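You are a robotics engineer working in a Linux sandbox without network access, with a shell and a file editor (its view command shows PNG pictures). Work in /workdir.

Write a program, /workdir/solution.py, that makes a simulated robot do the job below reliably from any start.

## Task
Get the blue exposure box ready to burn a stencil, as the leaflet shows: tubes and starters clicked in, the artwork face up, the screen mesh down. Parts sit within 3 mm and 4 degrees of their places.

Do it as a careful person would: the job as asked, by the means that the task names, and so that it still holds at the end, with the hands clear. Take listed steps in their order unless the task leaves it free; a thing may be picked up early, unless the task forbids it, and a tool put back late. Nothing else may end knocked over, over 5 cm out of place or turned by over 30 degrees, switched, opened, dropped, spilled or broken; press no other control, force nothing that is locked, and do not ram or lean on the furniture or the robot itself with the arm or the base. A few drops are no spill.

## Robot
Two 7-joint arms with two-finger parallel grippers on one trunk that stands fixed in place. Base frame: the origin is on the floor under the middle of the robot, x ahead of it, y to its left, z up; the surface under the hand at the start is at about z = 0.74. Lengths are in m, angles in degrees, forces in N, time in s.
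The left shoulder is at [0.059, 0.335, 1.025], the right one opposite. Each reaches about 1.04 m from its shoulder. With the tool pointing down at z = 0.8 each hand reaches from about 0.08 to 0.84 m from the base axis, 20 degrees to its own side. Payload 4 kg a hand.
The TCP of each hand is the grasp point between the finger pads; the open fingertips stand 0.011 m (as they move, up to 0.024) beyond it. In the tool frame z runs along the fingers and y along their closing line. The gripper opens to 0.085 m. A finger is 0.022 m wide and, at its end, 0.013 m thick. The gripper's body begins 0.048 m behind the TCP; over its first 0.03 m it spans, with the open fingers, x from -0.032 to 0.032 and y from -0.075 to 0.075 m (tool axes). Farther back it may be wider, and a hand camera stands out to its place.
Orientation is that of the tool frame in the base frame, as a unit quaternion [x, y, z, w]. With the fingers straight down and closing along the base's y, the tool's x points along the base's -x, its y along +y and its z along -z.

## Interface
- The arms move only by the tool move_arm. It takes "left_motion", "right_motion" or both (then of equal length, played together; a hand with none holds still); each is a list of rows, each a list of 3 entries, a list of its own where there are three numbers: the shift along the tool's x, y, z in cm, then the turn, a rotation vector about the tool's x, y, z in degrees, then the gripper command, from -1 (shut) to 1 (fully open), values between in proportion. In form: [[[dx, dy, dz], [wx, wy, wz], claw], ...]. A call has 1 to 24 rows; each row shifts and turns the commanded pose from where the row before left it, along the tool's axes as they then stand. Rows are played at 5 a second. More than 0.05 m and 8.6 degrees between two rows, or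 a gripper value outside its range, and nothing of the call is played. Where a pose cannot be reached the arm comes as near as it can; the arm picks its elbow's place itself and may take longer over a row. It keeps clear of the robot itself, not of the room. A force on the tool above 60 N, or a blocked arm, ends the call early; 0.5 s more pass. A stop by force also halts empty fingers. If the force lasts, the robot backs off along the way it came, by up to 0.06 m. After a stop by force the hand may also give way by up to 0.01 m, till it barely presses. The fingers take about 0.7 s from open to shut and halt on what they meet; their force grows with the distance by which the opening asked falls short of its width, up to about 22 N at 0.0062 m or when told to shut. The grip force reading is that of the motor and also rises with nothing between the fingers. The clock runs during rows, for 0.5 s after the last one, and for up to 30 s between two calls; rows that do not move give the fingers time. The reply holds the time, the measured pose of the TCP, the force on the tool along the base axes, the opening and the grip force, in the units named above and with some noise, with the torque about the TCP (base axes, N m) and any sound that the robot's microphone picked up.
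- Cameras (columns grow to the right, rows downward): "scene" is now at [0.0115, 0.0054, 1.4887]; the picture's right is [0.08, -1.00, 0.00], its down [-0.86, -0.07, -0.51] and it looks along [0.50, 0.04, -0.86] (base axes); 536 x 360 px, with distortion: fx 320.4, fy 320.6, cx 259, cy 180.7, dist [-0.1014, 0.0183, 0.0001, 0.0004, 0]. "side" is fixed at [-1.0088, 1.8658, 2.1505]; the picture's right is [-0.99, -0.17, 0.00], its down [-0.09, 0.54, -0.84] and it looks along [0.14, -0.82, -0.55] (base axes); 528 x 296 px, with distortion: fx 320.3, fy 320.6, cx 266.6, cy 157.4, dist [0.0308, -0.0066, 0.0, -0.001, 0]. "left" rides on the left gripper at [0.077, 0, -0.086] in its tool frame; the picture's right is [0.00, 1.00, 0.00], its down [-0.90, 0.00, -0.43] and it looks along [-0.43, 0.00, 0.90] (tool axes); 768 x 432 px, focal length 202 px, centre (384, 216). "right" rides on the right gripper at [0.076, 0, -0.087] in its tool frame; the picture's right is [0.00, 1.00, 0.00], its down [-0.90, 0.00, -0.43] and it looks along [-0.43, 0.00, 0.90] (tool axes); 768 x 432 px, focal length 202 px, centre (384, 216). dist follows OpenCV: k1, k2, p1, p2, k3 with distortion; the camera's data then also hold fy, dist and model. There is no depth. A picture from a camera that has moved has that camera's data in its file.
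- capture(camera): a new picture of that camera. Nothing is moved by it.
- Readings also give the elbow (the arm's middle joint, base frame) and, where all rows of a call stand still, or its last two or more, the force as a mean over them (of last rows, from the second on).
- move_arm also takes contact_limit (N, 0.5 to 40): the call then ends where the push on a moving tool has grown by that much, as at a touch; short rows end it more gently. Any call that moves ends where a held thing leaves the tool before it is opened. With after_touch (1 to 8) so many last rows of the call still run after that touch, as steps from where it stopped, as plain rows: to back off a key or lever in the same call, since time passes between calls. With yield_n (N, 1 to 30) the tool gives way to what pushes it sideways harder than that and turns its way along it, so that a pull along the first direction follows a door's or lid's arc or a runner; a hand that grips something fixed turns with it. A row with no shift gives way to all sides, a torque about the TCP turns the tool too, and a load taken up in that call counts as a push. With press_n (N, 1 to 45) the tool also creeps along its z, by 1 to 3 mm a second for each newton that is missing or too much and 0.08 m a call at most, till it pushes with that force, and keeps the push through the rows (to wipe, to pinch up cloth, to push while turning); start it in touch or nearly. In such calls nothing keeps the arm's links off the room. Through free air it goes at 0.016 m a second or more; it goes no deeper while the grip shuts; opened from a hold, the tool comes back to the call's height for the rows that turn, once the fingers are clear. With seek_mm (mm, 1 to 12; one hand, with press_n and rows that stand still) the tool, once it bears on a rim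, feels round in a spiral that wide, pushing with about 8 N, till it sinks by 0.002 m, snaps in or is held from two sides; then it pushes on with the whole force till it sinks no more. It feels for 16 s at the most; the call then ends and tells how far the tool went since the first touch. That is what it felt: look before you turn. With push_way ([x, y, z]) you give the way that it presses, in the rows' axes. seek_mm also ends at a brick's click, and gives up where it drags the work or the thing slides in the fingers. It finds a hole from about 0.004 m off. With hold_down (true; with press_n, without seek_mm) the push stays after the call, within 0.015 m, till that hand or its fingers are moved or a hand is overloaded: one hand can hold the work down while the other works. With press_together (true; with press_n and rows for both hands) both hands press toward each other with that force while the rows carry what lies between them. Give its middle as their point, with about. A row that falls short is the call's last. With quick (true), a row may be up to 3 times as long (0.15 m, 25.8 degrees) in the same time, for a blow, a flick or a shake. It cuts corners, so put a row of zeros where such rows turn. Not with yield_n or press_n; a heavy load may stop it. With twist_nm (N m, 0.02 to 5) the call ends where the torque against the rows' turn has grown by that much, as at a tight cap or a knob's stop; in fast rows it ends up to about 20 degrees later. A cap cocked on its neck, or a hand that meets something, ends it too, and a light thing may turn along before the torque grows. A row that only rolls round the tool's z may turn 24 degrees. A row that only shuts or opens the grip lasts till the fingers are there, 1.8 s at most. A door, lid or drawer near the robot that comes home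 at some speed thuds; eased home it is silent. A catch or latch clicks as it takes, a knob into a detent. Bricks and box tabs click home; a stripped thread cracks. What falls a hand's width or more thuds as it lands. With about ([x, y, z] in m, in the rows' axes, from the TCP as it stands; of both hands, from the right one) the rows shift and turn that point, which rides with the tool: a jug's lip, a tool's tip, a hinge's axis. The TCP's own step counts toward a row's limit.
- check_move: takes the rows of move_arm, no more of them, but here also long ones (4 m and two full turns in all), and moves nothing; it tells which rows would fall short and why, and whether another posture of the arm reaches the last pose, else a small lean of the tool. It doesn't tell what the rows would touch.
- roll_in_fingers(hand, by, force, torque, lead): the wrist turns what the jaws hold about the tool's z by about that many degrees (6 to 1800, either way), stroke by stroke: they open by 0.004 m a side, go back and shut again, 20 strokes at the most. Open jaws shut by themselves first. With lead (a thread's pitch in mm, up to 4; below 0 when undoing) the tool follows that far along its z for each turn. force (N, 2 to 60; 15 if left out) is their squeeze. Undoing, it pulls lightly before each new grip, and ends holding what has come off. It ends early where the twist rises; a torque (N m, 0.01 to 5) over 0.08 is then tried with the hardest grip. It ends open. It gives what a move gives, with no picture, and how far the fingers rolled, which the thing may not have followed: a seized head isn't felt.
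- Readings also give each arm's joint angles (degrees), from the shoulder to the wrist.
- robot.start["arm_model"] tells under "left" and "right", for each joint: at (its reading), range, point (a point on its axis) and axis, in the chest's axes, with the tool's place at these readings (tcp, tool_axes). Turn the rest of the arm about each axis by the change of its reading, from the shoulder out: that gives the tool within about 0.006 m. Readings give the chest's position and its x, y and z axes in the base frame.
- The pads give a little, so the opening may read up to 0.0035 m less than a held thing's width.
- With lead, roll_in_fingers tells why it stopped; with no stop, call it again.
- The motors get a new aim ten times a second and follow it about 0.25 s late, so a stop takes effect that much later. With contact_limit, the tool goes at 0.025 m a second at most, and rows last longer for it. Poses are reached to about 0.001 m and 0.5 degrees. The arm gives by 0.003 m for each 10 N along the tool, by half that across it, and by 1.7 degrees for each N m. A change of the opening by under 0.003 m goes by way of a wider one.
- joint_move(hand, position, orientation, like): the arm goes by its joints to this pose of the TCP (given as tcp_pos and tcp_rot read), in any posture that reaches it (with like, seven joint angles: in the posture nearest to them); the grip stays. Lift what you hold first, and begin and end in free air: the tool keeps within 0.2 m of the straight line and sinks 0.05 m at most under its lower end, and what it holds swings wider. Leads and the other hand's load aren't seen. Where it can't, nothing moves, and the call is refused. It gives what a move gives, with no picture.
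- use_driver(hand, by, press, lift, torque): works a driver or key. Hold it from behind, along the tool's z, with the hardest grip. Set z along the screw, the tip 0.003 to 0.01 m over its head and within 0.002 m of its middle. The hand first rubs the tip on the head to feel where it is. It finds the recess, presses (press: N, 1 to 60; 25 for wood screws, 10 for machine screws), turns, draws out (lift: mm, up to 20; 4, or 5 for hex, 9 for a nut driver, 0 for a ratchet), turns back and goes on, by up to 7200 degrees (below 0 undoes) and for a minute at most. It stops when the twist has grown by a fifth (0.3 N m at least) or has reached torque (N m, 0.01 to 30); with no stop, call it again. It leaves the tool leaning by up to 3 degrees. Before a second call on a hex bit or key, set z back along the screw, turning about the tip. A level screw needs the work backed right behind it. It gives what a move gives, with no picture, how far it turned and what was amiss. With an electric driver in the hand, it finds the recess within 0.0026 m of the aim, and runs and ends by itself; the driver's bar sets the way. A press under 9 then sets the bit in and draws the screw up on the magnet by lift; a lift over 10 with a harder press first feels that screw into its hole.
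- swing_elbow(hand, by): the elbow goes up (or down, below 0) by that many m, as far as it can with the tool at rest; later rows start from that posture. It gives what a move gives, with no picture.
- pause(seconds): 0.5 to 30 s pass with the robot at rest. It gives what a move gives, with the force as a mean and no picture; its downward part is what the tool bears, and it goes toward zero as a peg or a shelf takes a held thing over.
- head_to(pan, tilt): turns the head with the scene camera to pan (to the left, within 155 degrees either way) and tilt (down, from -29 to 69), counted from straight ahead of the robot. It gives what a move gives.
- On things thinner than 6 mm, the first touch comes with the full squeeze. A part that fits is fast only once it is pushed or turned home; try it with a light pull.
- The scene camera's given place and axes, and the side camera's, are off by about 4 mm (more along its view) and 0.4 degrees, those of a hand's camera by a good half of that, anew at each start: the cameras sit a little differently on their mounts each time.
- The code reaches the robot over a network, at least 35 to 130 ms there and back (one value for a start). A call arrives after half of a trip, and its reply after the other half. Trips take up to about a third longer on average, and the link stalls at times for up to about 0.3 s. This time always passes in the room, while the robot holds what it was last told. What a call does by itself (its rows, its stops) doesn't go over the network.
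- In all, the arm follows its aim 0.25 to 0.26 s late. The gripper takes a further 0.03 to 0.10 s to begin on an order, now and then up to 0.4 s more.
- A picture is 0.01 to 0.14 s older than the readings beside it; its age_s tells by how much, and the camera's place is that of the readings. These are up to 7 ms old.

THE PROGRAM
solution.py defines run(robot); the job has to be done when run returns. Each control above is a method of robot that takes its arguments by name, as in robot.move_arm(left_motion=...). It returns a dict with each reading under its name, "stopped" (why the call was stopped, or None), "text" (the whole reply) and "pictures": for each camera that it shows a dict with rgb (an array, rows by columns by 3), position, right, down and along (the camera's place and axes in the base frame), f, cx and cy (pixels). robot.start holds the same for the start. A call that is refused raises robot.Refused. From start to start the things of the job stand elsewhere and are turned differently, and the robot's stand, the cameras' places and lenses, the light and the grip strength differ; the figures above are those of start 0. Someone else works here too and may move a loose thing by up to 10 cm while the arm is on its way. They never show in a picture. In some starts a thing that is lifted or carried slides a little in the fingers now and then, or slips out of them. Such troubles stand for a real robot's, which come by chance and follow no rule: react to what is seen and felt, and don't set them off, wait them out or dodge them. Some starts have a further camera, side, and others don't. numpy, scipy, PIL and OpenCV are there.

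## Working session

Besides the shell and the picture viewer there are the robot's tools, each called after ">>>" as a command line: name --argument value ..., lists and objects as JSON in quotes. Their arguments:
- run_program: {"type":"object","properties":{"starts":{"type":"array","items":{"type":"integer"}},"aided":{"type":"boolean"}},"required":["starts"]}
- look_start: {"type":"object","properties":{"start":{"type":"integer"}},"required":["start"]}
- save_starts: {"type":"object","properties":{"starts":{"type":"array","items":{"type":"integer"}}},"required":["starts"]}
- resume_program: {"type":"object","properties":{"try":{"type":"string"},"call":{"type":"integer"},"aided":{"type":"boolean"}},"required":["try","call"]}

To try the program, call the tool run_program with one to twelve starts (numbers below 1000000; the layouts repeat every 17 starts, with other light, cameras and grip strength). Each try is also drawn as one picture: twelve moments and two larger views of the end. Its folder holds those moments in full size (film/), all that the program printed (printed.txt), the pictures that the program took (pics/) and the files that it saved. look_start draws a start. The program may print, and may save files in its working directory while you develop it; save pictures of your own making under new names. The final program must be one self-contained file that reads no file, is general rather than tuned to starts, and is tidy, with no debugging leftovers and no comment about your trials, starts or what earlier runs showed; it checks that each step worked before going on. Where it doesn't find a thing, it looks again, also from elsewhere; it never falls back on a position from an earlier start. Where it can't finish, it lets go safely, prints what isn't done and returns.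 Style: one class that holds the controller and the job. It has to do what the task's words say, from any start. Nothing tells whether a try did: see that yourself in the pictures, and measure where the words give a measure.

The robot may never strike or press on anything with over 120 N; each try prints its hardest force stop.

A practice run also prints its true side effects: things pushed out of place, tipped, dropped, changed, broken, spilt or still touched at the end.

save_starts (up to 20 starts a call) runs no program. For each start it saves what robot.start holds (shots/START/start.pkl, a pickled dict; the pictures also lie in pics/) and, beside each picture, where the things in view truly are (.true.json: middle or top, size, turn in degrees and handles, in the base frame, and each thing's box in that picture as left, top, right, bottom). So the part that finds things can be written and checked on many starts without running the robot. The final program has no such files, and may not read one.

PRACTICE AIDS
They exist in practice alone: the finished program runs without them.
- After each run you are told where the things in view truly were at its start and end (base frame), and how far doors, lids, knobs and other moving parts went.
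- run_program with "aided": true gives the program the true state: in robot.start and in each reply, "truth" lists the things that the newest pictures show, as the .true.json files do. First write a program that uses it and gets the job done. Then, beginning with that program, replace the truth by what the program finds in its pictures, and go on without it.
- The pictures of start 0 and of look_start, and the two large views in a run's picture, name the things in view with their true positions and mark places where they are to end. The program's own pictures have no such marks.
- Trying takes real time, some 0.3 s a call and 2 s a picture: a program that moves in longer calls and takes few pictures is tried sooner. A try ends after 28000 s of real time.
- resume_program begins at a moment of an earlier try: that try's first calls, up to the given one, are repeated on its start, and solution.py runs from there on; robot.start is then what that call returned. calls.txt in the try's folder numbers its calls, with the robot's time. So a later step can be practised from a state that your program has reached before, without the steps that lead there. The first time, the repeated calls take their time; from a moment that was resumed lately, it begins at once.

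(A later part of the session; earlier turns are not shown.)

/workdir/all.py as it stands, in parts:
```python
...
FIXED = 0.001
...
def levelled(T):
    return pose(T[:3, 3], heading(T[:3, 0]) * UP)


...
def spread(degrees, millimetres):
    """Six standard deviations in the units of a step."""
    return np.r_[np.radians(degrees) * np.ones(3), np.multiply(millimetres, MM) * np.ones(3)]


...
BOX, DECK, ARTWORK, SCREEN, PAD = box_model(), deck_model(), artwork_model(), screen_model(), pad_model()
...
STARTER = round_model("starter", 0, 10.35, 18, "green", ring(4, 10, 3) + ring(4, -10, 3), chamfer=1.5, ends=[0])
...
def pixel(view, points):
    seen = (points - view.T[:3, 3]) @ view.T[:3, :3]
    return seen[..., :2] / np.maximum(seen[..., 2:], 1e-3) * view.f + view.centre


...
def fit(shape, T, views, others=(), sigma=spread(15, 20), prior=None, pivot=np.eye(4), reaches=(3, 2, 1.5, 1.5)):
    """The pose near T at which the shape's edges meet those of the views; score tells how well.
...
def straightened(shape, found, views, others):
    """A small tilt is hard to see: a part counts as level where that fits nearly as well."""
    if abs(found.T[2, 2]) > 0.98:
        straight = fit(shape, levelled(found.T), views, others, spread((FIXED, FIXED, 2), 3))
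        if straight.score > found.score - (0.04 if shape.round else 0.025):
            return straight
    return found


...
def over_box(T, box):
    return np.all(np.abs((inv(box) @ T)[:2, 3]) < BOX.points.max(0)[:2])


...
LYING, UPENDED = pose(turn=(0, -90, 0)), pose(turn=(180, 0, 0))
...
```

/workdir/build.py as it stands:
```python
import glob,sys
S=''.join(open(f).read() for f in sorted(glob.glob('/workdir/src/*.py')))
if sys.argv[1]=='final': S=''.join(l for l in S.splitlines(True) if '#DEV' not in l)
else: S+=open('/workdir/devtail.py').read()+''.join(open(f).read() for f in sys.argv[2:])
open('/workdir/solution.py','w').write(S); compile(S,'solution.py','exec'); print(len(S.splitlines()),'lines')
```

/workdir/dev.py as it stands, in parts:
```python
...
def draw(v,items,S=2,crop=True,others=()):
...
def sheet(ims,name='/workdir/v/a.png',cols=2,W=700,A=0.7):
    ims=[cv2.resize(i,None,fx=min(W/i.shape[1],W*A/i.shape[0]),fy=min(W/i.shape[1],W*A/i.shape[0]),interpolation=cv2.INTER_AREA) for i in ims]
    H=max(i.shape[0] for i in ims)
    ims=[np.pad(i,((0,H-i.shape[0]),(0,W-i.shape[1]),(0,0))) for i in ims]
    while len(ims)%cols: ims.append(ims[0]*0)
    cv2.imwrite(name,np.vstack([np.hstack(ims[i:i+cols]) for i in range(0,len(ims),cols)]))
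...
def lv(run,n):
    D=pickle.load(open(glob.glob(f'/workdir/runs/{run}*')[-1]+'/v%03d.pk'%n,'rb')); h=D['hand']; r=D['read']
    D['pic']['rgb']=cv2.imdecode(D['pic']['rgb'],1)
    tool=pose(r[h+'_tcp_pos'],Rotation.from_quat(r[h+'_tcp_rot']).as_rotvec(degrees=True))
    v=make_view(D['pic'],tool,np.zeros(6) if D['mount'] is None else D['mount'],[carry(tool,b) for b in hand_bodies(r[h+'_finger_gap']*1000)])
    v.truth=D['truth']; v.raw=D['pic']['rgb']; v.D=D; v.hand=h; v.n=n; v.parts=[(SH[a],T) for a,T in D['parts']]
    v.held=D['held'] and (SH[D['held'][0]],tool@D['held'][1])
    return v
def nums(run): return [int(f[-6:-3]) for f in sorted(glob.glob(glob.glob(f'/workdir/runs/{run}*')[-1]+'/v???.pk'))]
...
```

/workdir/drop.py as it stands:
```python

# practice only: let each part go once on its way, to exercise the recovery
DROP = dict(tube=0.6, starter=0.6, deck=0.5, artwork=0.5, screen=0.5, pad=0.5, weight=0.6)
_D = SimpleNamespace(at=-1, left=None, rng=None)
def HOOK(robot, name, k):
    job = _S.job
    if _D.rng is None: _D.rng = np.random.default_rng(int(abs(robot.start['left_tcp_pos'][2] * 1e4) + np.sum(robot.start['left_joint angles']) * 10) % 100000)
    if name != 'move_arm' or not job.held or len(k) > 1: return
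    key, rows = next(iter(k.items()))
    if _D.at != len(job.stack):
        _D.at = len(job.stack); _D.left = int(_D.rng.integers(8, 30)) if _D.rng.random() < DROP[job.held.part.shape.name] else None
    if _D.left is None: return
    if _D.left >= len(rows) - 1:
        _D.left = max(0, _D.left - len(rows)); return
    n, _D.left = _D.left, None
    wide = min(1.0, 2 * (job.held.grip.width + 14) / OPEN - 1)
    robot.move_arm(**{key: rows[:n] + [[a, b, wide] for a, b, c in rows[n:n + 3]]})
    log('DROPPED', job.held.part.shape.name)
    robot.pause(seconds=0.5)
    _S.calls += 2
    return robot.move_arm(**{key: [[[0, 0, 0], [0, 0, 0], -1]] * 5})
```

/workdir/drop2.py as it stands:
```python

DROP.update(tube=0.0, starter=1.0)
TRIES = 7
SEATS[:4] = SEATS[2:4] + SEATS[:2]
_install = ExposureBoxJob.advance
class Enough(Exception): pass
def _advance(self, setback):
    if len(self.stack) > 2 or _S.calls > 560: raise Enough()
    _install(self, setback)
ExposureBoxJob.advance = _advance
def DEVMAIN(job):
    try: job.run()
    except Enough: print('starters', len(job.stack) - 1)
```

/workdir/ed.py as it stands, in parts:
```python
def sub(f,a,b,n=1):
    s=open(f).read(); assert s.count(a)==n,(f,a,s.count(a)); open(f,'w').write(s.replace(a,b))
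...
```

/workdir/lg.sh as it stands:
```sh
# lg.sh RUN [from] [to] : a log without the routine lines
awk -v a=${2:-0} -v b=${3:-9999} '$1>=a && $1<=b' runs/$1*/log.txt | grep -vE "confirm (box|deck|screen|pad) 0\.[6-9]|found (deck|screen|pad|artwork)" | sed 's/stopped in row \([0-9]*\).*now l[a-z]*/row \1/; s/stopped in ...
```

View /workdir/v/a.png

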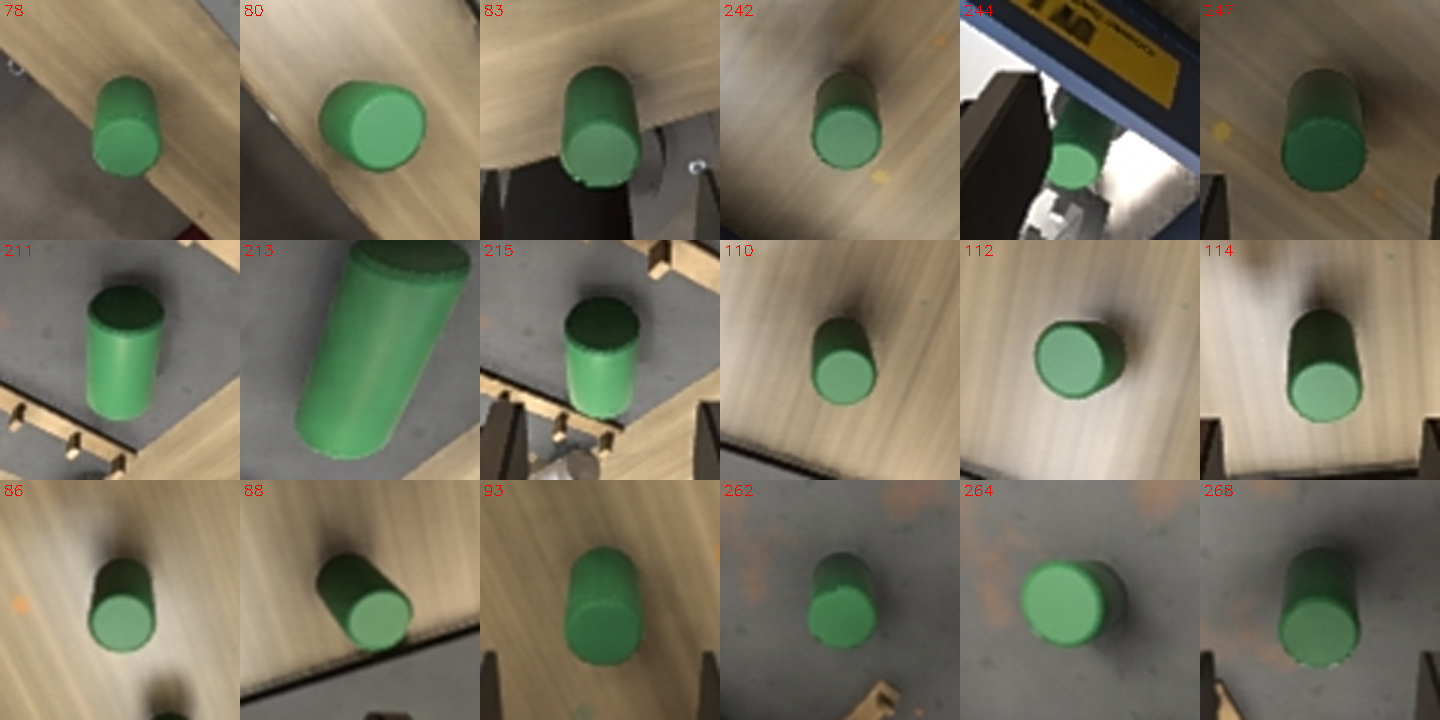

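```bash
cd /workdir; W=190 sh lg.sh 032_start101 432 507
```

```text
432 found starter 0.83 [0.47 0.03 0.76] up 1.00 e(1.1 -0.1 1.2)
432 plan starter right 5.4 [0.01 0.   0.02] gc 0.6 tilt 15 roll -39
433    swing [ 64  40  38  72 -25  75 -94] [  53   38   18   72  -12   72 -104]
438  confirm starter 0.88 257 [-0.0 -0.4 -5.5|-0.0 0.1 0.1] e(0.9 -0.1 1.2)
438 plan starter right 8.4 [0.01 0.   0.02] gc 0.6 tilt 15 roll -37
440  confirm starter 0.88 386 [0.0 0.0 -0.7|0.1 -0.1 0.4] e(1.0 -0.1 1.6)
444  at grip False [-0.0 -0.3 -0.0|0.7 0.1 -0.5]
445  gap 20.9
452   held 0.63 [-0.3 -0.2 -0.0|-2.1 0.4 -0.1] | 0.34 0.65  43 tp(-0.9 0.1 1.1) tilt 180
455   held 0.59 [-0.3 -0.1 -0.0|-2.2 0.9 -0.1] | 0.30 0.75  47 tp(-1.2 -0.2 1.6) tilt 180
458   held 0.70 [-0.3 -0.2 -0.0|-1.4 0.3 -0.0] | 0.49 0.80  43 tp(-1.9 -0.4 3.0) tilt 180
459  hover [0.2 -0.1 0.1|-0.4 0.0 0.0] tilt 15 roll 99
460     > {'cl': 4} row 7 F [-0.3, 1.0, 1.2]
460  down True False h 2.7 [0.1 0.0 -0.0|0.7 -0.3 -2.6]
461  press False h 2.3
462   held 0.65 [-0.3 -0.1 -0.0|-0.6 0.7 -0.0] | 0.51 0.77  34 tp(-1.4 0.0 3.0) tilt 180
462  in seat 2.7 mm 0.4 deg h 2.5
465   held 0.62 [-0.0 -0.1 0.0|-1.0 0.3 -0.0] | 0.45 0.68  45 tp(-1.7 0.1 2.9) tilt 180
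467   held 0.67 [-0.3 -0.1 -0.0|-1.1 0.6 -0.0] | 0.45 0.71  44 tp(-2.0 0.4 3.9) tilt 179
470   held 0.53 [0.1 -0.0 -0.0|-0.8 -0.4 -0.0] | 0.56 0.79  43 tp(-1.6 -0.6 3.5) tilt 180
474  hover [0.2 -0.2 0.0|0.2 -0.4 0.6] tilt 15 roll 99
475     > {'cl': 4} row 4 F [-1.2, 0.2, -0.4]
475  down True False h 8.9 [0.2 -0.1 0.0|3.0 -0.0 -8.4]
476     > {'press_n': 9, 'seek_mm': 2.5} the right tool went since the first touch: [-0.0004, -0.0006, -0.0061] / stopped in row 5 (right hand): it sank and bears again, or is held from two 
476  seek h 2.7 [0.1 0.4 -0.0|1.2 -0.5 -2.5]
477   held 0.57 [0.0 -0.0 0.0|-0.5 0.3 -0.0] | 0.48 0.74  33 tp(-1.7 0.0 3.4) tilt 180
477  in seat 3.0 mm 0.4 deg h 2.8
480   held 0.58 [0.0 -0.1 0.0|-0.1 0.3 0.0] | 0.56 0.68  42 tp(-2.5 0.1 6.7) tilt 180
482   held 0.56 [-0.1 0.0 0.0|-0.1 0.3 -0.0] | 0.48 0.73  43 tp(-2.8 0.0 5.6) tilt 180
485   held 0.50 [0.1 -0.1 0.0|0.2 0.0 0.0] | 0.53 0.83 MOVED [-0.3 8.3 0.4|7.5 0.7 -9.2] 43 tp(-2.6 0.1 6.6) tilt 180
489  hover [-0.9 -0.1 -0.0|-0.5 2.3 -2.1] tilt 6 roll 100
490     > {'cl': 4} row 6 F [-0.1, 0.7, -0.7]
490  down True False h 3.9 [0.0 -0.2 -0.1|-0.9 1.8 -4.1]
491  press False h 3.5
492     > {'press_n': 9, 'seek_mm': 3.0} the right tool went since the first touch: [0.0006, -0.0042, 0.0001] F [1.8, 1.0, 6.3]
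492  seek h 3.6 [-0.6 -0.3 0.7|-4.8 0.4 -4.2]
493   held 0.21 [-0.0 -0.0 0.0|-0.9 0.0 -0.0] | 0.16 0.21  44 tp(-5.6 -1.2 -4.2) tilt 179
493  in seat 7.2 mm 0.6 deg h 3.5
496   held 0.21 [-0.1 -0.0 0.0|-0.5 0.3 -0.0] | 0.21 0.90 MOVED [0.1 -1.8 -0.3|-5.4 -0.1 -6.9] 43 tp(-5.3 -0.8 -4.1) tilt 179
498   held 0.87 [-0.0 0.0 -0.0|-0.2 -0.3 -0.0] | 0.85 0.88  40 tp(0.1 -0.9 2.0) tilt 177
501   held 0.79 [0.2 0.1 0.0|-0.1 0.3 -0.0] | 0.79 0.83  40 tp(0.5 -0.3 2.0) tilt 179
503  hover [0.1 0.1 0.0|0.2 -0.1 -0.0] tilt 8 roll 99
504     > {'cl': 4} row 5 F [-0.4, -0.2, 0.9]
504  down True False h 7.3 [0.1 0.1 0.0|0.8 0.0 -7.2]
505     > {'press_n': 9, 'seek_mm': 3.5} the right tool went since the first touch: [-0.0006, -0.0021, -0.0001] F [-2.1, -0.2, 7.0]
505  seek h 7.1 [-0.4 0.1 -0.8|-0.4 -1.5 -7.2]
506   held 0.62 [0.1 0.1 0.0|0.1 -0.0 -0.0] | 0.46 0.88  40 tp(0.1 -1.3 2.1) tilt 179
506  in seat 7.4 mm 0.6 deg h 7.1
507 SETBACK the starter didn't go into its seat
507 Setback: the starter didn't go into its seat.
```

```bash
cd /workdir; for s in 99 100 103; do echo == $s; grep -E "DROPPED|SETBACK|REFUSED|LOST|CHECK|END|ASIDE|plan |found starter|stroke|down|OBST" runs/032_start$s/log.txt | cut -c1-120; done
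```

```text
== 99
 75 found starter 0.89 [ 0.47 -0.12  0.76] up 1.00 e(0.8 -0.3 -0.1)
 75 found starter 0.84 [ 0.4  -0.42  0.77] up 1.00 e(0.6 -0.5 0.0)
 75 plan starter left 2.4 [0.   0.   0.02] gc 0.0 tilt 1 roll -24
 86 plan starter left 5.3 [0.   0.   0.02] gc 0.0 tilt 0 roll -15
 98 DROPPED starter
100 LOST at [0.69 0.07 0.86] gap 0.2
100 SETBACK the starter slipped out of the fingers
112 found starter 0.77 [0.62 0.05 0.77] up 0.07 e(-0.4 0.7 1.8)
112 PLAN ASIDE starter right 38.2 [-0.02  0.    0.  ] gc 10.0 tilt 6 roll -60
124 PLAN ASIDE starter right 41.9 [-0.02  0.    0.  ] gc 10.0 tilt 2 roll -60
131 PLAN ASIDE starter right 32.5 [-0.02 -0.    0.01] gc 2.2 tilt 30 roll 88
131 ASIDE [ 0.42 -0.12  0.76] up 0.0 12 tilt 0
137 PLAN ASIDE starter right 33.3 [-0.02 -0.    0.01] gc 2.2 tilt 30 roll 88
142 PLAN ASIDE starter right 36.2 [-0.02 -0.    0.01] gc 2.2 tilt 30 roll 88
150 plan starter left 4.6 [0.   0.   0.03] gc 1.0 tilt 0 roll -21
150 ASIDE [ 0.44 -0.06  0.77] up 1.0 12 tilt 60
159 plan starter left 4.7 [0.   0.   0.03] gc 1.0 tilt 0 roll 39
171 plan starter left 7.7 [0.   0.   0.03] gc 1.0 tilt 0 roll -23
195  down True True h 0.9 [0.2 0.0 -0.1|-0.3 -0.4 -0.9]
203 CHECK starter 1.3 mm 0.0 deg [-0.4 -0.5 -1.2] [-0.4 -0.5] True
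203 plan starter right 1.5 [0.   0.   0.02] gc 0.0 tilt 4 roll 37
213 plan starter right 4.4 [0.   0.   0.02] gc 0.0 tilt 0 roll 41
222 DROPPED starter
224 LOST at [ 0.44 -0.34  0.82] gap 0.2
224 SETBACK the starter slipped out of the fingers
235 found starter 0.77 [ 0.42 -0.39  0.76] up 1.00 e(0.9 -0.9 -3.7)
235 plan starter right 4.6 [0.   0.   0.03] gc 1.0 tilt 1 roll 75
242 plan starter right 7.6 [0.   0.   0.03] gc 1.0 tilt 0 roll 7
266  down True False h 5.0 [-0.1 0.1 0.1|-0.6 -0.6 -5.0]
280  down True True h -1.4 [0.3 0.4 0.3|-1.1 -0.1 1.4]
288 CHECK starter 0.8 mm 0.0 deg [ 0.1 -0.3 -0.7] [ 0.1 -0.3] True
288 END real 770 s, sim 572.9 elbows (0.5157, 158) (0.3823, 13)
== 100
 78 found starter 0.91 [0.59 0.01 0.77] up 1.00 e(-5.1 -0.3 13.8)
 78 found starter 0.73 [ 0.41 -0.29  0.76] up 1.00 e(-1.5 -0.5 0.0)
 78 plan starter left 0.9 [0.   0.   0.02] gc 0.0 tilt 1 roll -15
 89 plan starter left 3.9 [0.   0.   0.02] gc 0.0 tilt 0 roll -60
102 DROPPED starter
104 LOST at [0.54 0.17 0.9 ] gap 0.0
104 SETBACK the starter slipped out of the fingers
116 found starter 0.83 [0.52 0.12 0.77] up 1.00 e(-0.7 0.2 1.1)
116 plan starter right 3.5 [0.   0.   0.03] gc 1.0 tilt 1 roll -98
127 plan starter right 6.4 [0.   0.   0.03] gc 1.0 tilt 0 roll -83
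147  down True True h 0.2 [0.1 -0.2 0.0|0.8 0.3 -0.2]
155 CHECK starter 0.4 mm 0.0 deg [-0.1  0.4  0.2] [-0.1  0.4] True
155 plan starter right 3.2 [0.   0.   0.02] gc 0.0 tilt 2 roll 56
160 plan starter right 6.2 [0.   0.   0.02] gc 0.0 tilt 0 roll 37
170 DROPPED starter
172 LOST at [0.55 0.01 0.82] gap 0.1
172 SETBACK the starter slipped out of the fingers
184 found starter 0.86 [ 0.5  -0.06  0.76] up 1.00 e(-1.0 -0.6 0.3)
184 plan starter left 1.4 [0.   0.   0.03] gc 1.0 tilt 1 roll -79
195 plan starter left 4.4 [0.   0.   0.03] gc 1.0 tilt 0 roll -83
213  down True True h 0.1 [0.2 0.0 0.1|-0.4 0.3 -0.1]
221 CHECK starter 0.8 mm 0.0 deg [-0.1  0.4 -0.7] [-0.1  0.4] True
221 END real 555 s, sim 409.4 elbows (0.3622, 188) (0.3859, 20)
== 103
 77 found starter 0.74 [ 0.47 -0.28  0.76] up 1.00 e(-1.2 -1.9 -1.7)
 77 found starter 0.74 [ 0.63 -0.34  0.77] up 1.00 e(-1.3 -2.1 -0.6)
 77 plan starter right 2.0 [0.   0.   0.02] gc 0.0 tilt 1 roll 45
 84 plan starter right 5.0 [0.   0.   0.02] gc 0.0 tilt 0 roll -97
 93  OBSTACLE [ 0.17 -0.05  0.01] [0.0, -1.9, 8.6] [-1.   -0.01 -0.01]
 94 plan starter right 5.2 [0.   0.   0.03] gc 1.0 tilt 0 roll 30
100 plan starter right 9.3 [0.   0.   0.03] gc 1.0 tilt 0 roll 30
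109 DROPPED starter
111 LOST at [ 0.51 -0.12  0.87] gap 0.2
111 SETBACK the starter slipped out of the fingers
124 found starter 0.80 [ 0.5  -0.18  0.79] up 1.00 e(-0.3 -1.6 1.1)
124 plan starter left 6.1 [0.01 0.   0.03] gc 1.6 tilt 16 roll 43
136 plan starter left 9.3 [0.01 0.   0.03] gc 1.6 tilt 15 roll 34
158  down True True h -0.5 [-0.2 0.0 -0.1|-0.4 0.1 0.5]
166 CHECK starter 0.6 mm 0.0 deg [-0.1 -0.3 -0.5] [-0.1 -0.3] True
166 plan starter right 2.6 [0.   0.   0.02] gc 0.0 tilt 2 roll 76
175 plan starter right 5.6 [0.   0.   0.02] gc 0.0 tilt 0 roll -92
187 DROPPED starter
189 LOST at [ 0.58 -0.2   0.86] gap 0.0
189 SETBACK the starter slipped out of the fingers
201 found starter 0.69 [ 0.6  -0.26  0.8 ] up 1.00 e(-0.3 -1.4 0.8)
201 plan starter right 5.7 [0.   0.   0.03] gc 1.0 tilt 1 roll 60
209 plan starter right 8.7 [0.   0.   0.03] gc 1.0 tilt 0 roll -30
232  down True False h 5.1 [0.3 0.1 -0.2|-0.5 0.8 -5.1]
246  down True False h 5.0 [0.3 0.0 -0.0|0.5 0.4 -5.0]
255 CHECK starter 0.4 mm 0.0 deg [-0.1  0.1 -0.4] [-0.1  0.1] True
255 END real 648 s, sim 479.3 elbows (0.3754, 83) (0.3919, 17)
```

```bash
cd /workdir; cat > t41.py <<'E'
from dev import *
ims=[]
for run,ns in (('032_start101',(452,458,462,470,485,496,506)),('032_start100',(140,))):
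  al=nums(run)
  for n in ns:
    n=min(al,key=lambda k:abs(k-n))
    v=lv(run,n)
    im=draw(v,[v.held],S=4); cv2.putText(im,str(n),(3,15),0,0.5,(0,0,255)); ims.append(im)
sheet(ims,cols=4,W=340,A=1)
E
python t41.py
```

```text
(no output)
```

View /workdir/v/a.png

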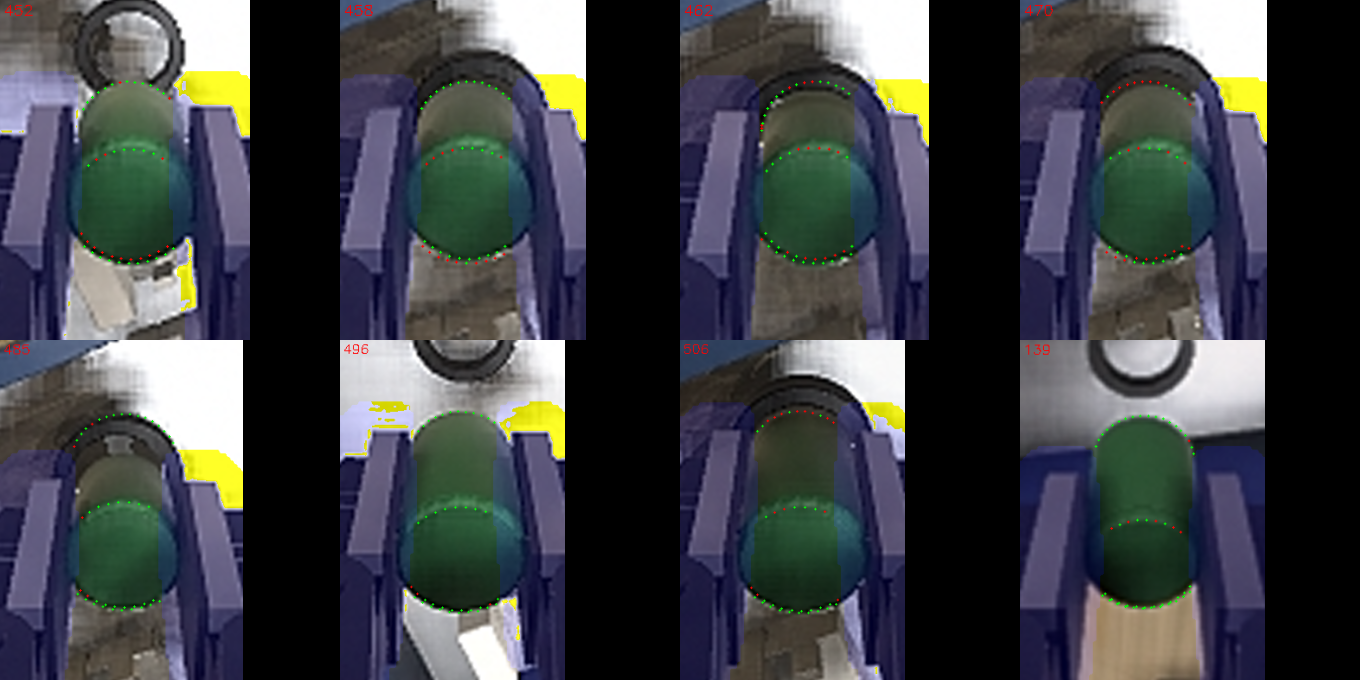

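```bash
cd /workdir; cat ed.py; cat > e18.py <<'E'
from ed import *
sub(B,"""        straight = fit(shape, levelled(found.T), views, others, spread((FIXED, FIXED, 2), 3))
""","""        level = levelled(found.T) if found.T[2, 2] > 0 else levelled(found.T) @ UPENDED
        straight = fit(shape, level, views, others, spread((FIXED, FIXED, 2), 3))
""")
E
python e18.py; grep -n "levelled" src/*.py | cut -c1-170; tail -12 mock.py
```

```text
def sub(f,a,b,n=1):
    s=open(f).read(); assert s.count(a)==n,(f,a,s.count(a)); open(f,'w').write(s.replace(a,b))
A,B,C,D=['/workdir/src/'+x for x in ('a_shapes.py','b_vision.py','c_hand.py','d_job.py')]
src/a_shapes.py:74:def levelled(T):
src/b_vision.py:246:        level = levelled(found.T) if found.T[2, 2] > 0 else levelled(found.T) @ UPENDED
src/b_vision.py:376:    level = raised(levelled(T), TABLE - T[2, 3])
src/d_job.py:347:            shift(self.stack, large[-1], min((levelled(found.T) @ twin for twin in shape.twins),
src/d_job.py:350:            self.stack = [SimpleNamespace(shape=BOX, T=levelled(found.T))]
src/d_job.py:741:                part.T = raised(levelled(part.T), (self.place(seat) - part.T)[2, 3])
            xy=o+(K[0].T[:2,3]-o)*g.uniform(0,1)+g.normal(0,0.04,2)
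            T=pose([*xy,TABLE+0.0104],g.uniform(0,360)*UP)@pose(turn=(0,90,0))
            if over_box(T,K[0].T): T=raised(T,0.015)
            if xy[0]>0.26 and all(distance(sh,carry(inv(X),carry(T,STARTER.points))).min()>-0.0005 for sh,X in j.others(p)): break
        p.T=T; j.notes.append('%s%s'%(xy,'BOX'*int(over_box(T,K[0].T)))); R.snap=bool(a//2%2)
    sb=None
    for _ in range(n+3-len(j.stack)):
        if len(j.stack)>n: break
        sb=j.attempt(j.advance,sb)
        if sb: j.notes.append('<'+str(sb)[4:24]+'>')
    Q=np.array(R.Q or [np.zeros(7)])
    print(a,'OK' if len(j.stack)>n else 'FAIL','%.0fs %dc'%(time.time()-t0,R.calls),*(j.notes if mode=='lying' else [x for x in j.notes if x[0] in '<R^']),'| elb %.2f J6min %d J4max %d |J5| %d |J3| %d short %.0f'%(max(R.E or [0]),Q[:,5].min(),Q[:,3].max(),abs(Q[:,4]).max(),abs(Q[:,2]).max(),R.short*1000),'JM'*hasattr(R,'jm'),R.W[int(np.argmax(R.E))] if max(R.E or [0])>0.5 else '',flush=True)
```

```bash
cd /workdir; sed -i 's/_S.calls > 560/_S.calls > 640/' drop2.py; python build.py dev drop.py drop2.py
```

```text
1815 lines
```

>>> run_program --starts '[98,101,102,89,91,86]' --aided true

```text
start 98: the program ran to its end; ended at 820 s after 410 calls; force stops 0; side effects: none; picture: runs/033_start98/film.png
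truly, at the start (base frame, m): exposure box middle [0.571, 0.153, 0.771], turned -4.0 degrees; window deck middle [0.71, 0.451, 0.769], turned 79.0 degrees; artwork plate middle [0.451, 0.405, 0.761], turned -91.0 degrees; coated screen middle [0.707, -0.232, 0.768], turned -15.0 degrees; pressure pad middle [0.544, -0.159, 0.775], turned -92.0 degrees; ring weight middle [0.451, 0.597, 0.75], turned -88.0 degrees; ring weight middle [0.546, 0.588, 0.75], turned -28.0 degrees; lamp tube middle [0.415, -0.021, 0.753], turned -89.0 degrees; lamp tube middle [0.447, -0.269, 0.756], turned 175.0 degrees; lamp starter middle [0.445, -0.378, 0.758], turned 68.0 degrees; lamp starter middle [0.369, -0.152, 0.758], turned 141.0 degrees; lamp board middle [0.577, -0.201, 0.75], turned -92.0 degrees; deck board middle [0.551, 0.403, 0.749], turned -91.0 degrees
truly, at the end (base frame, m): exposure box middle [0.571, 0.153, 0.771], turned -4.0 degrees; window deck middle [0.71, 0.451, 0.769], turned 79.0 degrees; artwork plate middle [0.451, 0.405, 0.761], turned -91.0 degrees; coated screen middle [0.707, -0.232, 0.768], turned -15.0 degrees; pressure pad middle [0.544, -0.159, 0.775], turned -92.0 degrees; ring weight middle [0.451, 0.597, 0.75], turned -88.0 degrees; ring weight middle [0.546, 0.588, 0.75], turned -28.0 degrees; lamp tube middle [0.415, -0.021, 0.753], turned -89.0 degrees; lamp tube middle [0.447, -0.269, 0.756], turned 175.0 degrees; lamp starter middle [0.523, 0.111, 0.773], turned 116.0 degrees; lamp starter middle [0.612, 0.104, 0.773], turned 35.0 degrees; leaflet middle [0.873, 0.093, 0.873], turned -88.0 degrees; deck board middle [0.551, 0.403, 0.749], turned -91.0 degrees; lamp board middle [0.577, -0.201, 0.75], turned -92.0 degrees
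starters 2

start 101: the program ran to its end; ended at 1311 s after 664 calls; force stops 0; side effects: none; picture: runs/033_start101/film.png
truly, at the start (base frame, m): exposure box middle [0.688, 0.025, 0.771], turned -107.0 degrees; window deck middle [0.679, 0.406, 0.773], turned 69.0 degrees; artwork plate middle [0.494, 0.373, 0.761], turned -92.0 degrees; coated screen middle [0.774, -0.361, 0.768], turned -37.0 degrees; pressure pad middle [0.54, -0.418, 0.774], turned 18.0 degrees; ring weight middle [0.431, 0.444, 0.758], turned -165.0 degrees; ring weight middle [0.569, 0.205, 0.75], turned -94.0 degrees; lamp tube middle [0.477, -0.226, 0.76], turned -97.0 degrees; lamp tube middle [0.559, -0.218, 0.756], turned -96.0 degrees; lamp starter middle [0.498, -0.322, 0.766], turned -100.0 degrees; lamp starter middle [0.469, -0.072, 0.758], turned 113.0 degrees; lamp board middle [0.625, -0.284, 0.75], turned -97.0 degrees; deck board middle [0.594, 0.369, 0.749], turned -92.0 degrees
truly, at the end (base frame, m): exposure box middle [0.688, 0.025, 0.771], turned -107.0 degrees; window deck middle [0.679, 0.406, 0.773], turned 69.0 degrees; artwork plate middle [0.494, 0.373, 0.761], turned -92.0 degrees; coated screen middle [0.774, -0.361, 0.768], turned -37.0 degrees; pressure pad middle [0.54, -0.418, 0.774], turned 18.0 degrees; ring weight middle [0.431, 0.444, 0.758], turned -165.0 degrees; ring weight middle [0.569, 0.205, 0.75], turned -94.0 degrees; lamp tube middle [0.477, -0.226, 0.76], turned -97.0 degrees; lamp tube middle [0.562, -0.219, 0.756], turned -96.0 degrees; lamp starter middle [0.658, 0.082, 0.773], turned 167.0 degrees; lamp starter middle [0.64, 0.101, 0.768], turned -18.0 degrees; deck board middle [0.594, 0.369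, 0.749], turned -92.0 degrees; green t-shirt middle [0.648, 0.687, 0.766]; lamp board middle [0.625, -0.284, 0.75], turned -97.0 degrees; leaflet middle [0.947, 0.03, 0.873], turned -93.0 degrees
starters 1

start 102: the program ran to its end; ended at 1559 s after 668 calls; force stops 0; side effects: none; picture: runs/033_start102/film.png
truly, at the start (base frame, m): exposure box middle [0.469, 0.058, 0.771], turned 92.0 degrees; window deck middle [0.65, 0.48, 0.773], turned -120.0 degrees; artwork plate middle [0.462, 0.41, 0.761], turned -90.0 degrees; coated screen middle [0.656, -0.209, 0.768], turned -91.0 degrees; pressure pad middle [0.698, 0.046, 0.767], turned 90.0 degrees; ring weight middle [0.411, 0.533, 0.758], turned 10.0 degrees; ring weight middle [0.693, 0.186, 0.75], turned 7.0 degrees; lamp tube middle [0.406, -0.166, 0.76], turned -91.0 degrees; lamp tube middle [0.56, -0.345, 0.755], turned 97.0 degrees; lamp starter middle [0.467, -0.432, 0.758], turned 155.0 degrees; lamp starter middle [0.473, -0.368, 0.758], turned 23.0 degrees; lamp board middle [0.559, -0.208, 0.75], turned -91.0 degrees; deck board middle [0.562, 0.41, 0.749], turned -90.0 degrees
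truly, at the end (base frame, m): exposure box middle [0.469, 0.058, 0.771], turned 91.0 degrees; window deck middle [0.65, 0.48, 0.773], turned -120.0 degrees; artwork plate middle [0.462, 0.41, 0.761], turned -90.0 degrees; coated screen middle [0.656, -0.209, 0.768], turned -91.0 degrees; pressure pad middle [0.698, 0.046, 0.767], turned 90.0 degrees; ring weight middle [0.411, 0.533, 0.758], turned 10.0 degrees; ring weight middle [0.693, 0.186, 0.75], turned 7.0 degrees; lamp tube middle [0.406, -0.166, 0.76], turned -91.0 degrees; lamp tube middle [0.56, -0.345, 0.755], turned 97.0 degrees; lamp starter middle [0.537, -0.004, 0.767], turned -175.0 degrees; lamp starter middle [0.473, -0.368, 0.758], turned 23.0 degrees; deck board middle [0.562, 0.41, 0.749], turned -90.0 degrees; lamp board middle [0.559, -0.208, 0.75], turned -91.0 degrees; green t-shirt middle [0.598, 0.738, 0.766]
Not done: starter, starter, tube, tube, deck, artwork, screen, pad, weight, weight (the starter couldn't be gripped).

start 89: the program ran to its end; ended at 775 s after 344 calls; force stops 0; side effects: none; picture: runs/033_start89/film.png
truly, at the start (base frame, m): exposure box middle [0.591, 0.051, 0.771], turned 58.0 degrees; window deck middle [0.631, 0.376, 0.773], turned -165.0 degrees; artwork plate middle [0.463, 0.352, 0.761], turned -89.0 degrees; coated screen middle [0.663, -0.28, 0.768], turned -90.0 degrees; pressure pad middle [0.531, -0.276, 0.775], turned 92.0 degrees; ring weight middle [0.386, 0.48, 0.756], turned 114.0 degrees; ring weight middle [0.614, 0.534, 0.75], turned -18.0 degrees; lamp tube middle [0.365, -0.145, 0.748], turned -87.0 degrees; lamp tube middle [0.547, -0.102, 0.748], turned 180.0 degrees; lamp starter middle [0.616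, -0.409, 0.766], turned 54.0 degrees; lamp starter middle [0.398, -0.268, 0.766], turned 161.0 degrees; deck board middle [0.563, 0.353, 0.749], turned -89.0 degrees; lamp board middle [0.566, -0.28, 0.75], turned -90.0 degrees
truly, at the end (base frame, m): exposure box middle [0.591, 0.051, 0.771], turned 58.0 degrees; window deck middle [0.631, 0.376, 0.773], turned -165.0 degrees; artwork plate middle [0.463, 0.352, 0.761], turned -89.0 degrees; coated screen middle [0.663, -0.28, 0.768], turned -90.0 degrees; pressure pad middle [0.531, -0.276, 0.775], turned 92.0 degrees; ring weight middle [0.386, 0.48, 0.756], turned 114.0 degrees; ring weight middle [0.614, 0.534, 0.75], turned -18.0 degrees; lamp tube middle [0.365, -0.145, 0.748], turned -87.0 degrees; lamp tube middle [0.547, -0.09, 0.748], turned 175.0 degrees; lamp starter middle [0.654, 0.066, 0.773], turned -162.0 degrees; lamp starter middle [0.607, -0.011, 0.773], turned 123.0 degrees; deck board middle [0.563, 0.353, 0.749], turned -89.0 degrees; leaflet middle [0.911, 0.072, 0.873], turned -84.0 degrees; lamp board middle [0.566, -0.28, 0.75], turned -90.0 degrees
starters 2

start 91: the program ran to its end; ended at 650 s after 311 calls; force stops 0; side effects: none; picture: runs/033_start91/film.png
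truly, at the start (base frame, m): exposure box middle [0.534, 0.028, 0.771], turned 121.0 degrees; window deck middle [0.543, 0.409, 0.773], turned 70.0 degrees; artwork plate middle [0.369, 0.371, 0.761], turned -91.0 degrees; coated screen middle [0.583, -0.304, 0.767], turned 80.0 degrees; pressure pad middle [0.438, -0.219, 0.775], turned -89.0 degrees; ring weight middle [0.339, 0.108, 0.75], turned -82.0 degrees; ring weight middle [0.361, 0.179, 0.75], turned 72.0 degrees; lamp tube middle [0.336, -0.378, 0.756], turned -149.0 degrees; lamp tube middle [0.437, -0.377, 0.756], turned 99.0 degrees; lamp starter middle [0.578, -0.172, 0.766], turned 5.0 degrees; lamp starter middle [0.633, -0.174, 0.766], turned -19.0 degrees; lamp board middle [0.474, -0.258, 0.75], turned -89.0 degrees; deck board middle [0.469, 0.369, 0.749], turned -91.0 degrees; leaflet middle [0.786, 0.022, 0.873], turned -91.0 degrees
truly, at the end (base frame, m): exposure box middle [0.534, 0.028, 0.771], turned 121.0 degrees; window deck middle [0.543, 0.409, 0.773], turned 70.0 degrees; artwork plate middle [0.369, 0.371, 0.761], turned -91.0 degrees; coated screen middle [0.583, -0.304, 0.767], turned 80.0 degrees; pressure pad middle [0.438, -0.219, 0.775], turned -89.0 degrees; ring weight middle [0.339, 0.108, 0.75], turned -82.0 degrees; ring weight middle [0.361, 0.179, 0.75], turned 72.0 degrees; lamp tube middle [0.336, -0.378, 0.756], turned -149.0 degrees; lamp tube middle [0.437, -0.377, 0.756], turned 99.0 degrees; lamp starter middle [0.56, -0.063, 0.766], turned 121.0 degrees; lamp starter middle [0.597, 0.013, 0.773], turned -33.0 degrees; deck board middle [0.469, 0.369, 0.749], turned -91.0 degrees; green t-shirt middle [0.498, 0.688, 0.766]; lamp board middle [0.474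, -0.258, 0.75], turned -89.0 degrees
Not done: starter, tube, tube, deck, artwork, screen, pad, weight, weight (the starter couldn't be gripped).

start 86: the program ran to its end; ended at 602 s after 295 calls; force stops 0; side effects: none; picture: runs/033_start86/film.png
truly, at the start (base frame, m): exposure box middle [0.506, 0.072, 0.771], turned 165.0 degrees; window deck middle [0.632, 0.376, 0.773], turned 100.0 degrees; artwork plate middle [0.464, 0.387, 0.761], turned -85.0 degrees; coated screen middle [0.65, -0.21, 0.768], turned -87.0 degrees; pressure pad middle [0.516, -0.178, 0.775], turned -87.0 degrees; ring weight middle [0.547, 0.582, 0.75], turned 26.0 degrees; ring weight middle [0.42, 0.249, 0.757], turned -169.0 degrees; lamp tube middle [0.392, -0.315, 0.756], turned 92.0 degrees; lamp tube middle [0.517, -0.384, 0.753], turned 61.0 degrees; lamp starter middle [0.473, -0.276, 0.766], turned 139.0 degrees; lamp starter middle [0.627, -0.337, 0.766], turned -152.0 degrees; lamp board middle [0.553, -0.216, 0.75], turned -87.0 degrees; deck board middle [0.564, 0.395, 0.749], turned -85.0 degrees
truly, at the end (base frame, m): exposure box middle [0.506, 0.072, 0.771], turned 165.0 degrees; window deck middle [0.632, 0.376, 0.773], turned 100.0 degrees; artwork plate middle [0.464, 0.387, 0.761], turned -85.0 degrees; coated screen middle [0.65, -0.21, 0.768], turned -87.0 degrees; pressure pad middle [0.516, -0.178, 0.775], turned -87.0 degrees; ring weight middle [0.547, 0.582, 0.75], turned 26.0 degrees; ring weight middle [0.42, 0.249, 0.757], turned -169.0 degrees; lamp tube middle [0.392, -0.315, 0.756], turned 92.0 degrees; lamp tube middle [0.517, -0.384, 0.753], turned 61.0 degrees; lamp starter middle [0.475, 0.129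, 0.773], turned 113.0 degrees; lamp starter middle [0.562, 0.105, 0.773], turned 68.0 degrees; deck board middle [0.564, 0.395, 0.749], turned -85.0 degrees; lamp board middle [0.553, -0.216, 0.75], turned -87.0 degrees
starters 2
```

```bash
cd /workdir; for s in 101 102 91; do echo == $s; grep -E "DROPPED|SETBACK|REFUSED|CHECK|END|ASIDE|plan |found starter|stroke|down|OBST|rolled|on top" runs/033_start$s/log.txt | cut -c1-110 | tail -32; done
```

```text
== 101
 79 found starter 0.84 [ 0.47 -0.07  0.76] up 1.00 e(0.4 -0.6 0.9)
 79 found starter 0.82 [ 0.5  -0.32  0.77] up 1.00 e(0.6 -0.1 -0.6)
 79 plan starter left 1.4 [0.   0.   0.02] gc 0.0 tilt 0 roll 34
 90 SETBACK the starter isn't where it was
104 found starter 0.83 [ 0.53 -0.01  0.76] up 1.00 e(-0.8 -0.7 0.4)
104 plan starter left 3.9 [0.   0.   0.02] gc 0.0 tilt 1 roll 29
110 plan starter left 6.9 [0.   0.   0.02] gc 0.0 tilt 0 roll 69
122 DROPPED starter
124 SETBACK the starter slipped out of the fingers
170 found starter 0.77 [ 0.5  -0.32  0.77] up 1.00 e(0.4 -0.7 -0.8)
201 found starter 0.81 [ 0.5  -0.32  0.77] up 1.00 e(0.5 -0.5 -0.6)
233 found starter 0.80 [ 0.5  -0.32  0.77] up 1.00 e(0.6 -0.3 -0.4)
233 plan starter right 4.0 [0.01 0.   0.03] gc 1.6 tilt 14 roll 78
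239 plan starter right 7.1 [0.01 0.   0.03] gc 1.6 tilt 15 roll 75
262  down True True h 1.0 [-0.2 -0.2 -0.1|0.9 -0.3 -0.8]
270 CHECK starter 0.6 mm 0.0 deg [0.6 0.  0.3] [0.6 0. ] True
270 SETBACK no starter was found
369 SETBACK no starter was found
470 SETBACK no starter was found
535 found starter 0.52 [0.69 0.61 0.77] up -0.34 e(50.2 513.5 3.3)
535 PLAN ASIDE starter left 92.9 [-0.02  0.   -0.01] gc 11.4 tilt 44 roll -158
543 SETBACK the starter isn't where it was
664 SETBACK no starter was found
664 END real 2215 s, sim 1310.8 elbows (0.3926, 246) (0.5682, 540)
== 102
575 stroke right 9.8 [-1.    0.09  0.  ] 0.009000000000000001 tilt 24 roll -41
579  on top True [-0.0 0.3 -0.1|-0.4 -0.1 -2.2]
580  rolled [-18.    1.7  -8.5]
581 stroke right 5.4 [-1.    0.09  0.  ] 0.017 tilt 24 roll -41
585 stroke right 9.7 [-1.    0.08  0.  ] 0.009000000000000001 tilt 24 roll -40
590  on top True [-0.1 0.2 -0.0|0.4 0.1 -2.1]
591  rolled [-18.3   1.8 -10.6]
592 SETBACK the starter couldn't be gripped
606 found starter 0.65 [ 0.54 -0.    0.77] up 0.06 e(0.6 1.1 0.1)
606 PLAN ASIDE starter right 73.2 [-0.02 -0.    0.01] gc 2.2 tilt 27 roll 53
606 stroke right 9.6 [-1.    0.06  0.  ] 0.009000000000000001 tilt 24 roll -39
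612 stroke right 10.0 [-1.    0.07  0.  ] 0.009000000000000001 tilt 24 roll -39
617  on top True [0.1 -0.4 -0.2|0.7 0.2 -2.4]
618  rolled [-18.   1. -10.]
619 stroke right 5.7 [-1.    0.07  0.  ] 0.014 tilt 12 roll -39
623 stroke right 9.7 [-1.    0.09  0.  ] 0.009000000000000001 tilt 24 roll -40
628  on top True [-0.0 -0.1 0.1|0.4 -0.0 -1.9]
629  rolled [-17.8   1.5  -7.9]
630 stroke right 5.5 [-1.    0.09  0.  ] 0.014 tilt 12 roll -40
634 stroke right 9.5 [-0.99  0.12  0.  ] 0.009000000000000001 tilt 24 roll -42
639  on top True [0.1 0.0 0.4|-0.2 -0.0 -1.9]
640  rolled [-17.2   2.8  -9.3]
641 stroke right 5.2 [-0.99  0.12  0.  ] 0.014 tilt 12 roll -42
645 stroke right 9.6 [-1.   0.1  0. ] 0.009000000000000001 tilt 24 roll -41
650  on top True [-0.0 0.0 -0.3|0.2 0.1 -1.3]
651  rolled [-17.5   2.2  -8.3]
652 stroke right 5.1 [-1.   0.1  0. ] 0.017 tilt 24 roll -41
656 stroke right 9.3 [-1.    0.08  0.  ] 0.009000000000000001 tilt 24 roll -40
661  on top True [0.2 0.1 -0.1|0.6 0.0 -1.6]
662  rolled [-17.4   2.   -9.7]
663 SETBACK the starter couldn't be gripped
668 END real 2021 s, sim 1558.9 elbows (0.3681, 1) (0.3856, 173)
== 91
 79 found starter 0.74 [ 0.58 -0.17  0.77] up 1.00 e(-1.1 0.8 -1.3)
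 79 found starter 0.72 [ 0.63 -0.17  0.77] up 1.00 e(-1.2 1.4 0.2)
113 found starter 0.73 [ 0.58 -0.17  0.76] up 1.00 e(-1.0 -0.6 -2.6)
113 found starter 0.70 [ 0.63 -0.17  0.77] up 1.00 e(-1.2 1.3 -0.3)
113 plan starter right 0.9 [0.   0.   0.02] gc 0.0 tilt 1 roll 30
118 plan starter right 3.9 [0.   0.   0.02] gc 0.0 tilt 0 roll 31
131 DROPPED starter
133 SETBACK the starter slipped out of the fingers
143 found starter 0.86 [0.53 0.01 0.77] up 1.00 e(-0.9 0.7 1.3)
143 plan starter left 1.1 [0.   0.   0.03] gc 1.0 tilt 1 roll 19
154 plan starter left 4.1 [0.   0.   0.03] gc 1.0 tilt 0 roll 92
173  down True False h 7.6 [-0.1 0.1 0.1|0.2 0.6 -7.6]
185  down True True h 0.8 [-0.1 -0.0 -0.0|0.4 -0.2 -0.8]
193 CHECK starter 0.4 mm 1.3 deg [ 0.2 -0.1 -0.3] [ 0.2 -0.1] True
193 plan starter right 1.7 [0.   0.   0.02] gc 0.0 tilt 3 roll 50
203 plan starter right 4.7 [0.   0.   0.02] gc 0.0 tilt 0 roll -88
215 DROPPED starter
217 SETBACK the starter slipped out of the fingers
231 found starter 0.64 [ 0.56 -0.06  0.77] up -0.01 e(-1.6 1.6 -1.2)
231 SETBACK the starter couldn't be gripped
247 found starter 0.63 [ 0.56 -0.06  0.77] up -0.03 e(-0.5 1.0 0.1)
247 SETBACK the starter couldn't be gripped
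262 found starter 0.65 [ 0.56 -0.06  0.77] up -0.02 e(-0.5 0.9 -0.1)
262 SETBACK the starter couldn't be gripped
276 found starter 0.64 [ 0.56 -0.06  0.77] up -0.04 e(-0.5 0.7 0.4)
276 SETBACK the starter couldn't be gripped
291 found starter 0.66 [ 0.56 -0.06  0.77] up -0.05 e(-0.8 0.8 -0.8)
291 SETBACK the starter couldn't be gripped
305 found starter 0.64 [ 0.56 -0.06  0.77] up -0.04 e(-0.6 0.8 -1.2)
305 SETBACK the starter couldn't be gripped
311 END real 879 s, sim 649.8 elbows (0.3913, 1) (0.4137, 86)
```

```bash
cd /workdir; cat > t42.py <<'E'
from dev import *
ims=[]
for run in ('033_start101','033_start102','033_start91'):
  al=nums(run); got=0
  for n in al[::-1]:
    v=lv(run,n)
    B=v.parts[0][1]
    u=pixel(v,B[:3,3][None])[0]
    if abs(u[0]-384)<130 and abs(u[1]-170)<120 and not v.held:
        im=draw(v,[(BOX,B)]+[(s,T) for s,T in v.parts[1:] if s is STARTER and over_box(T,B)],S=2); 
        cv2.putText(im,run[9:]+':'+str(n),(3,15),0,0.5,(0,0,255)); ims.append(im); got+=1
        if got==2: break
sheet(ims,cols=3,W=480,A=0.85)
E
python t42.py
```

```text
(no output)
```

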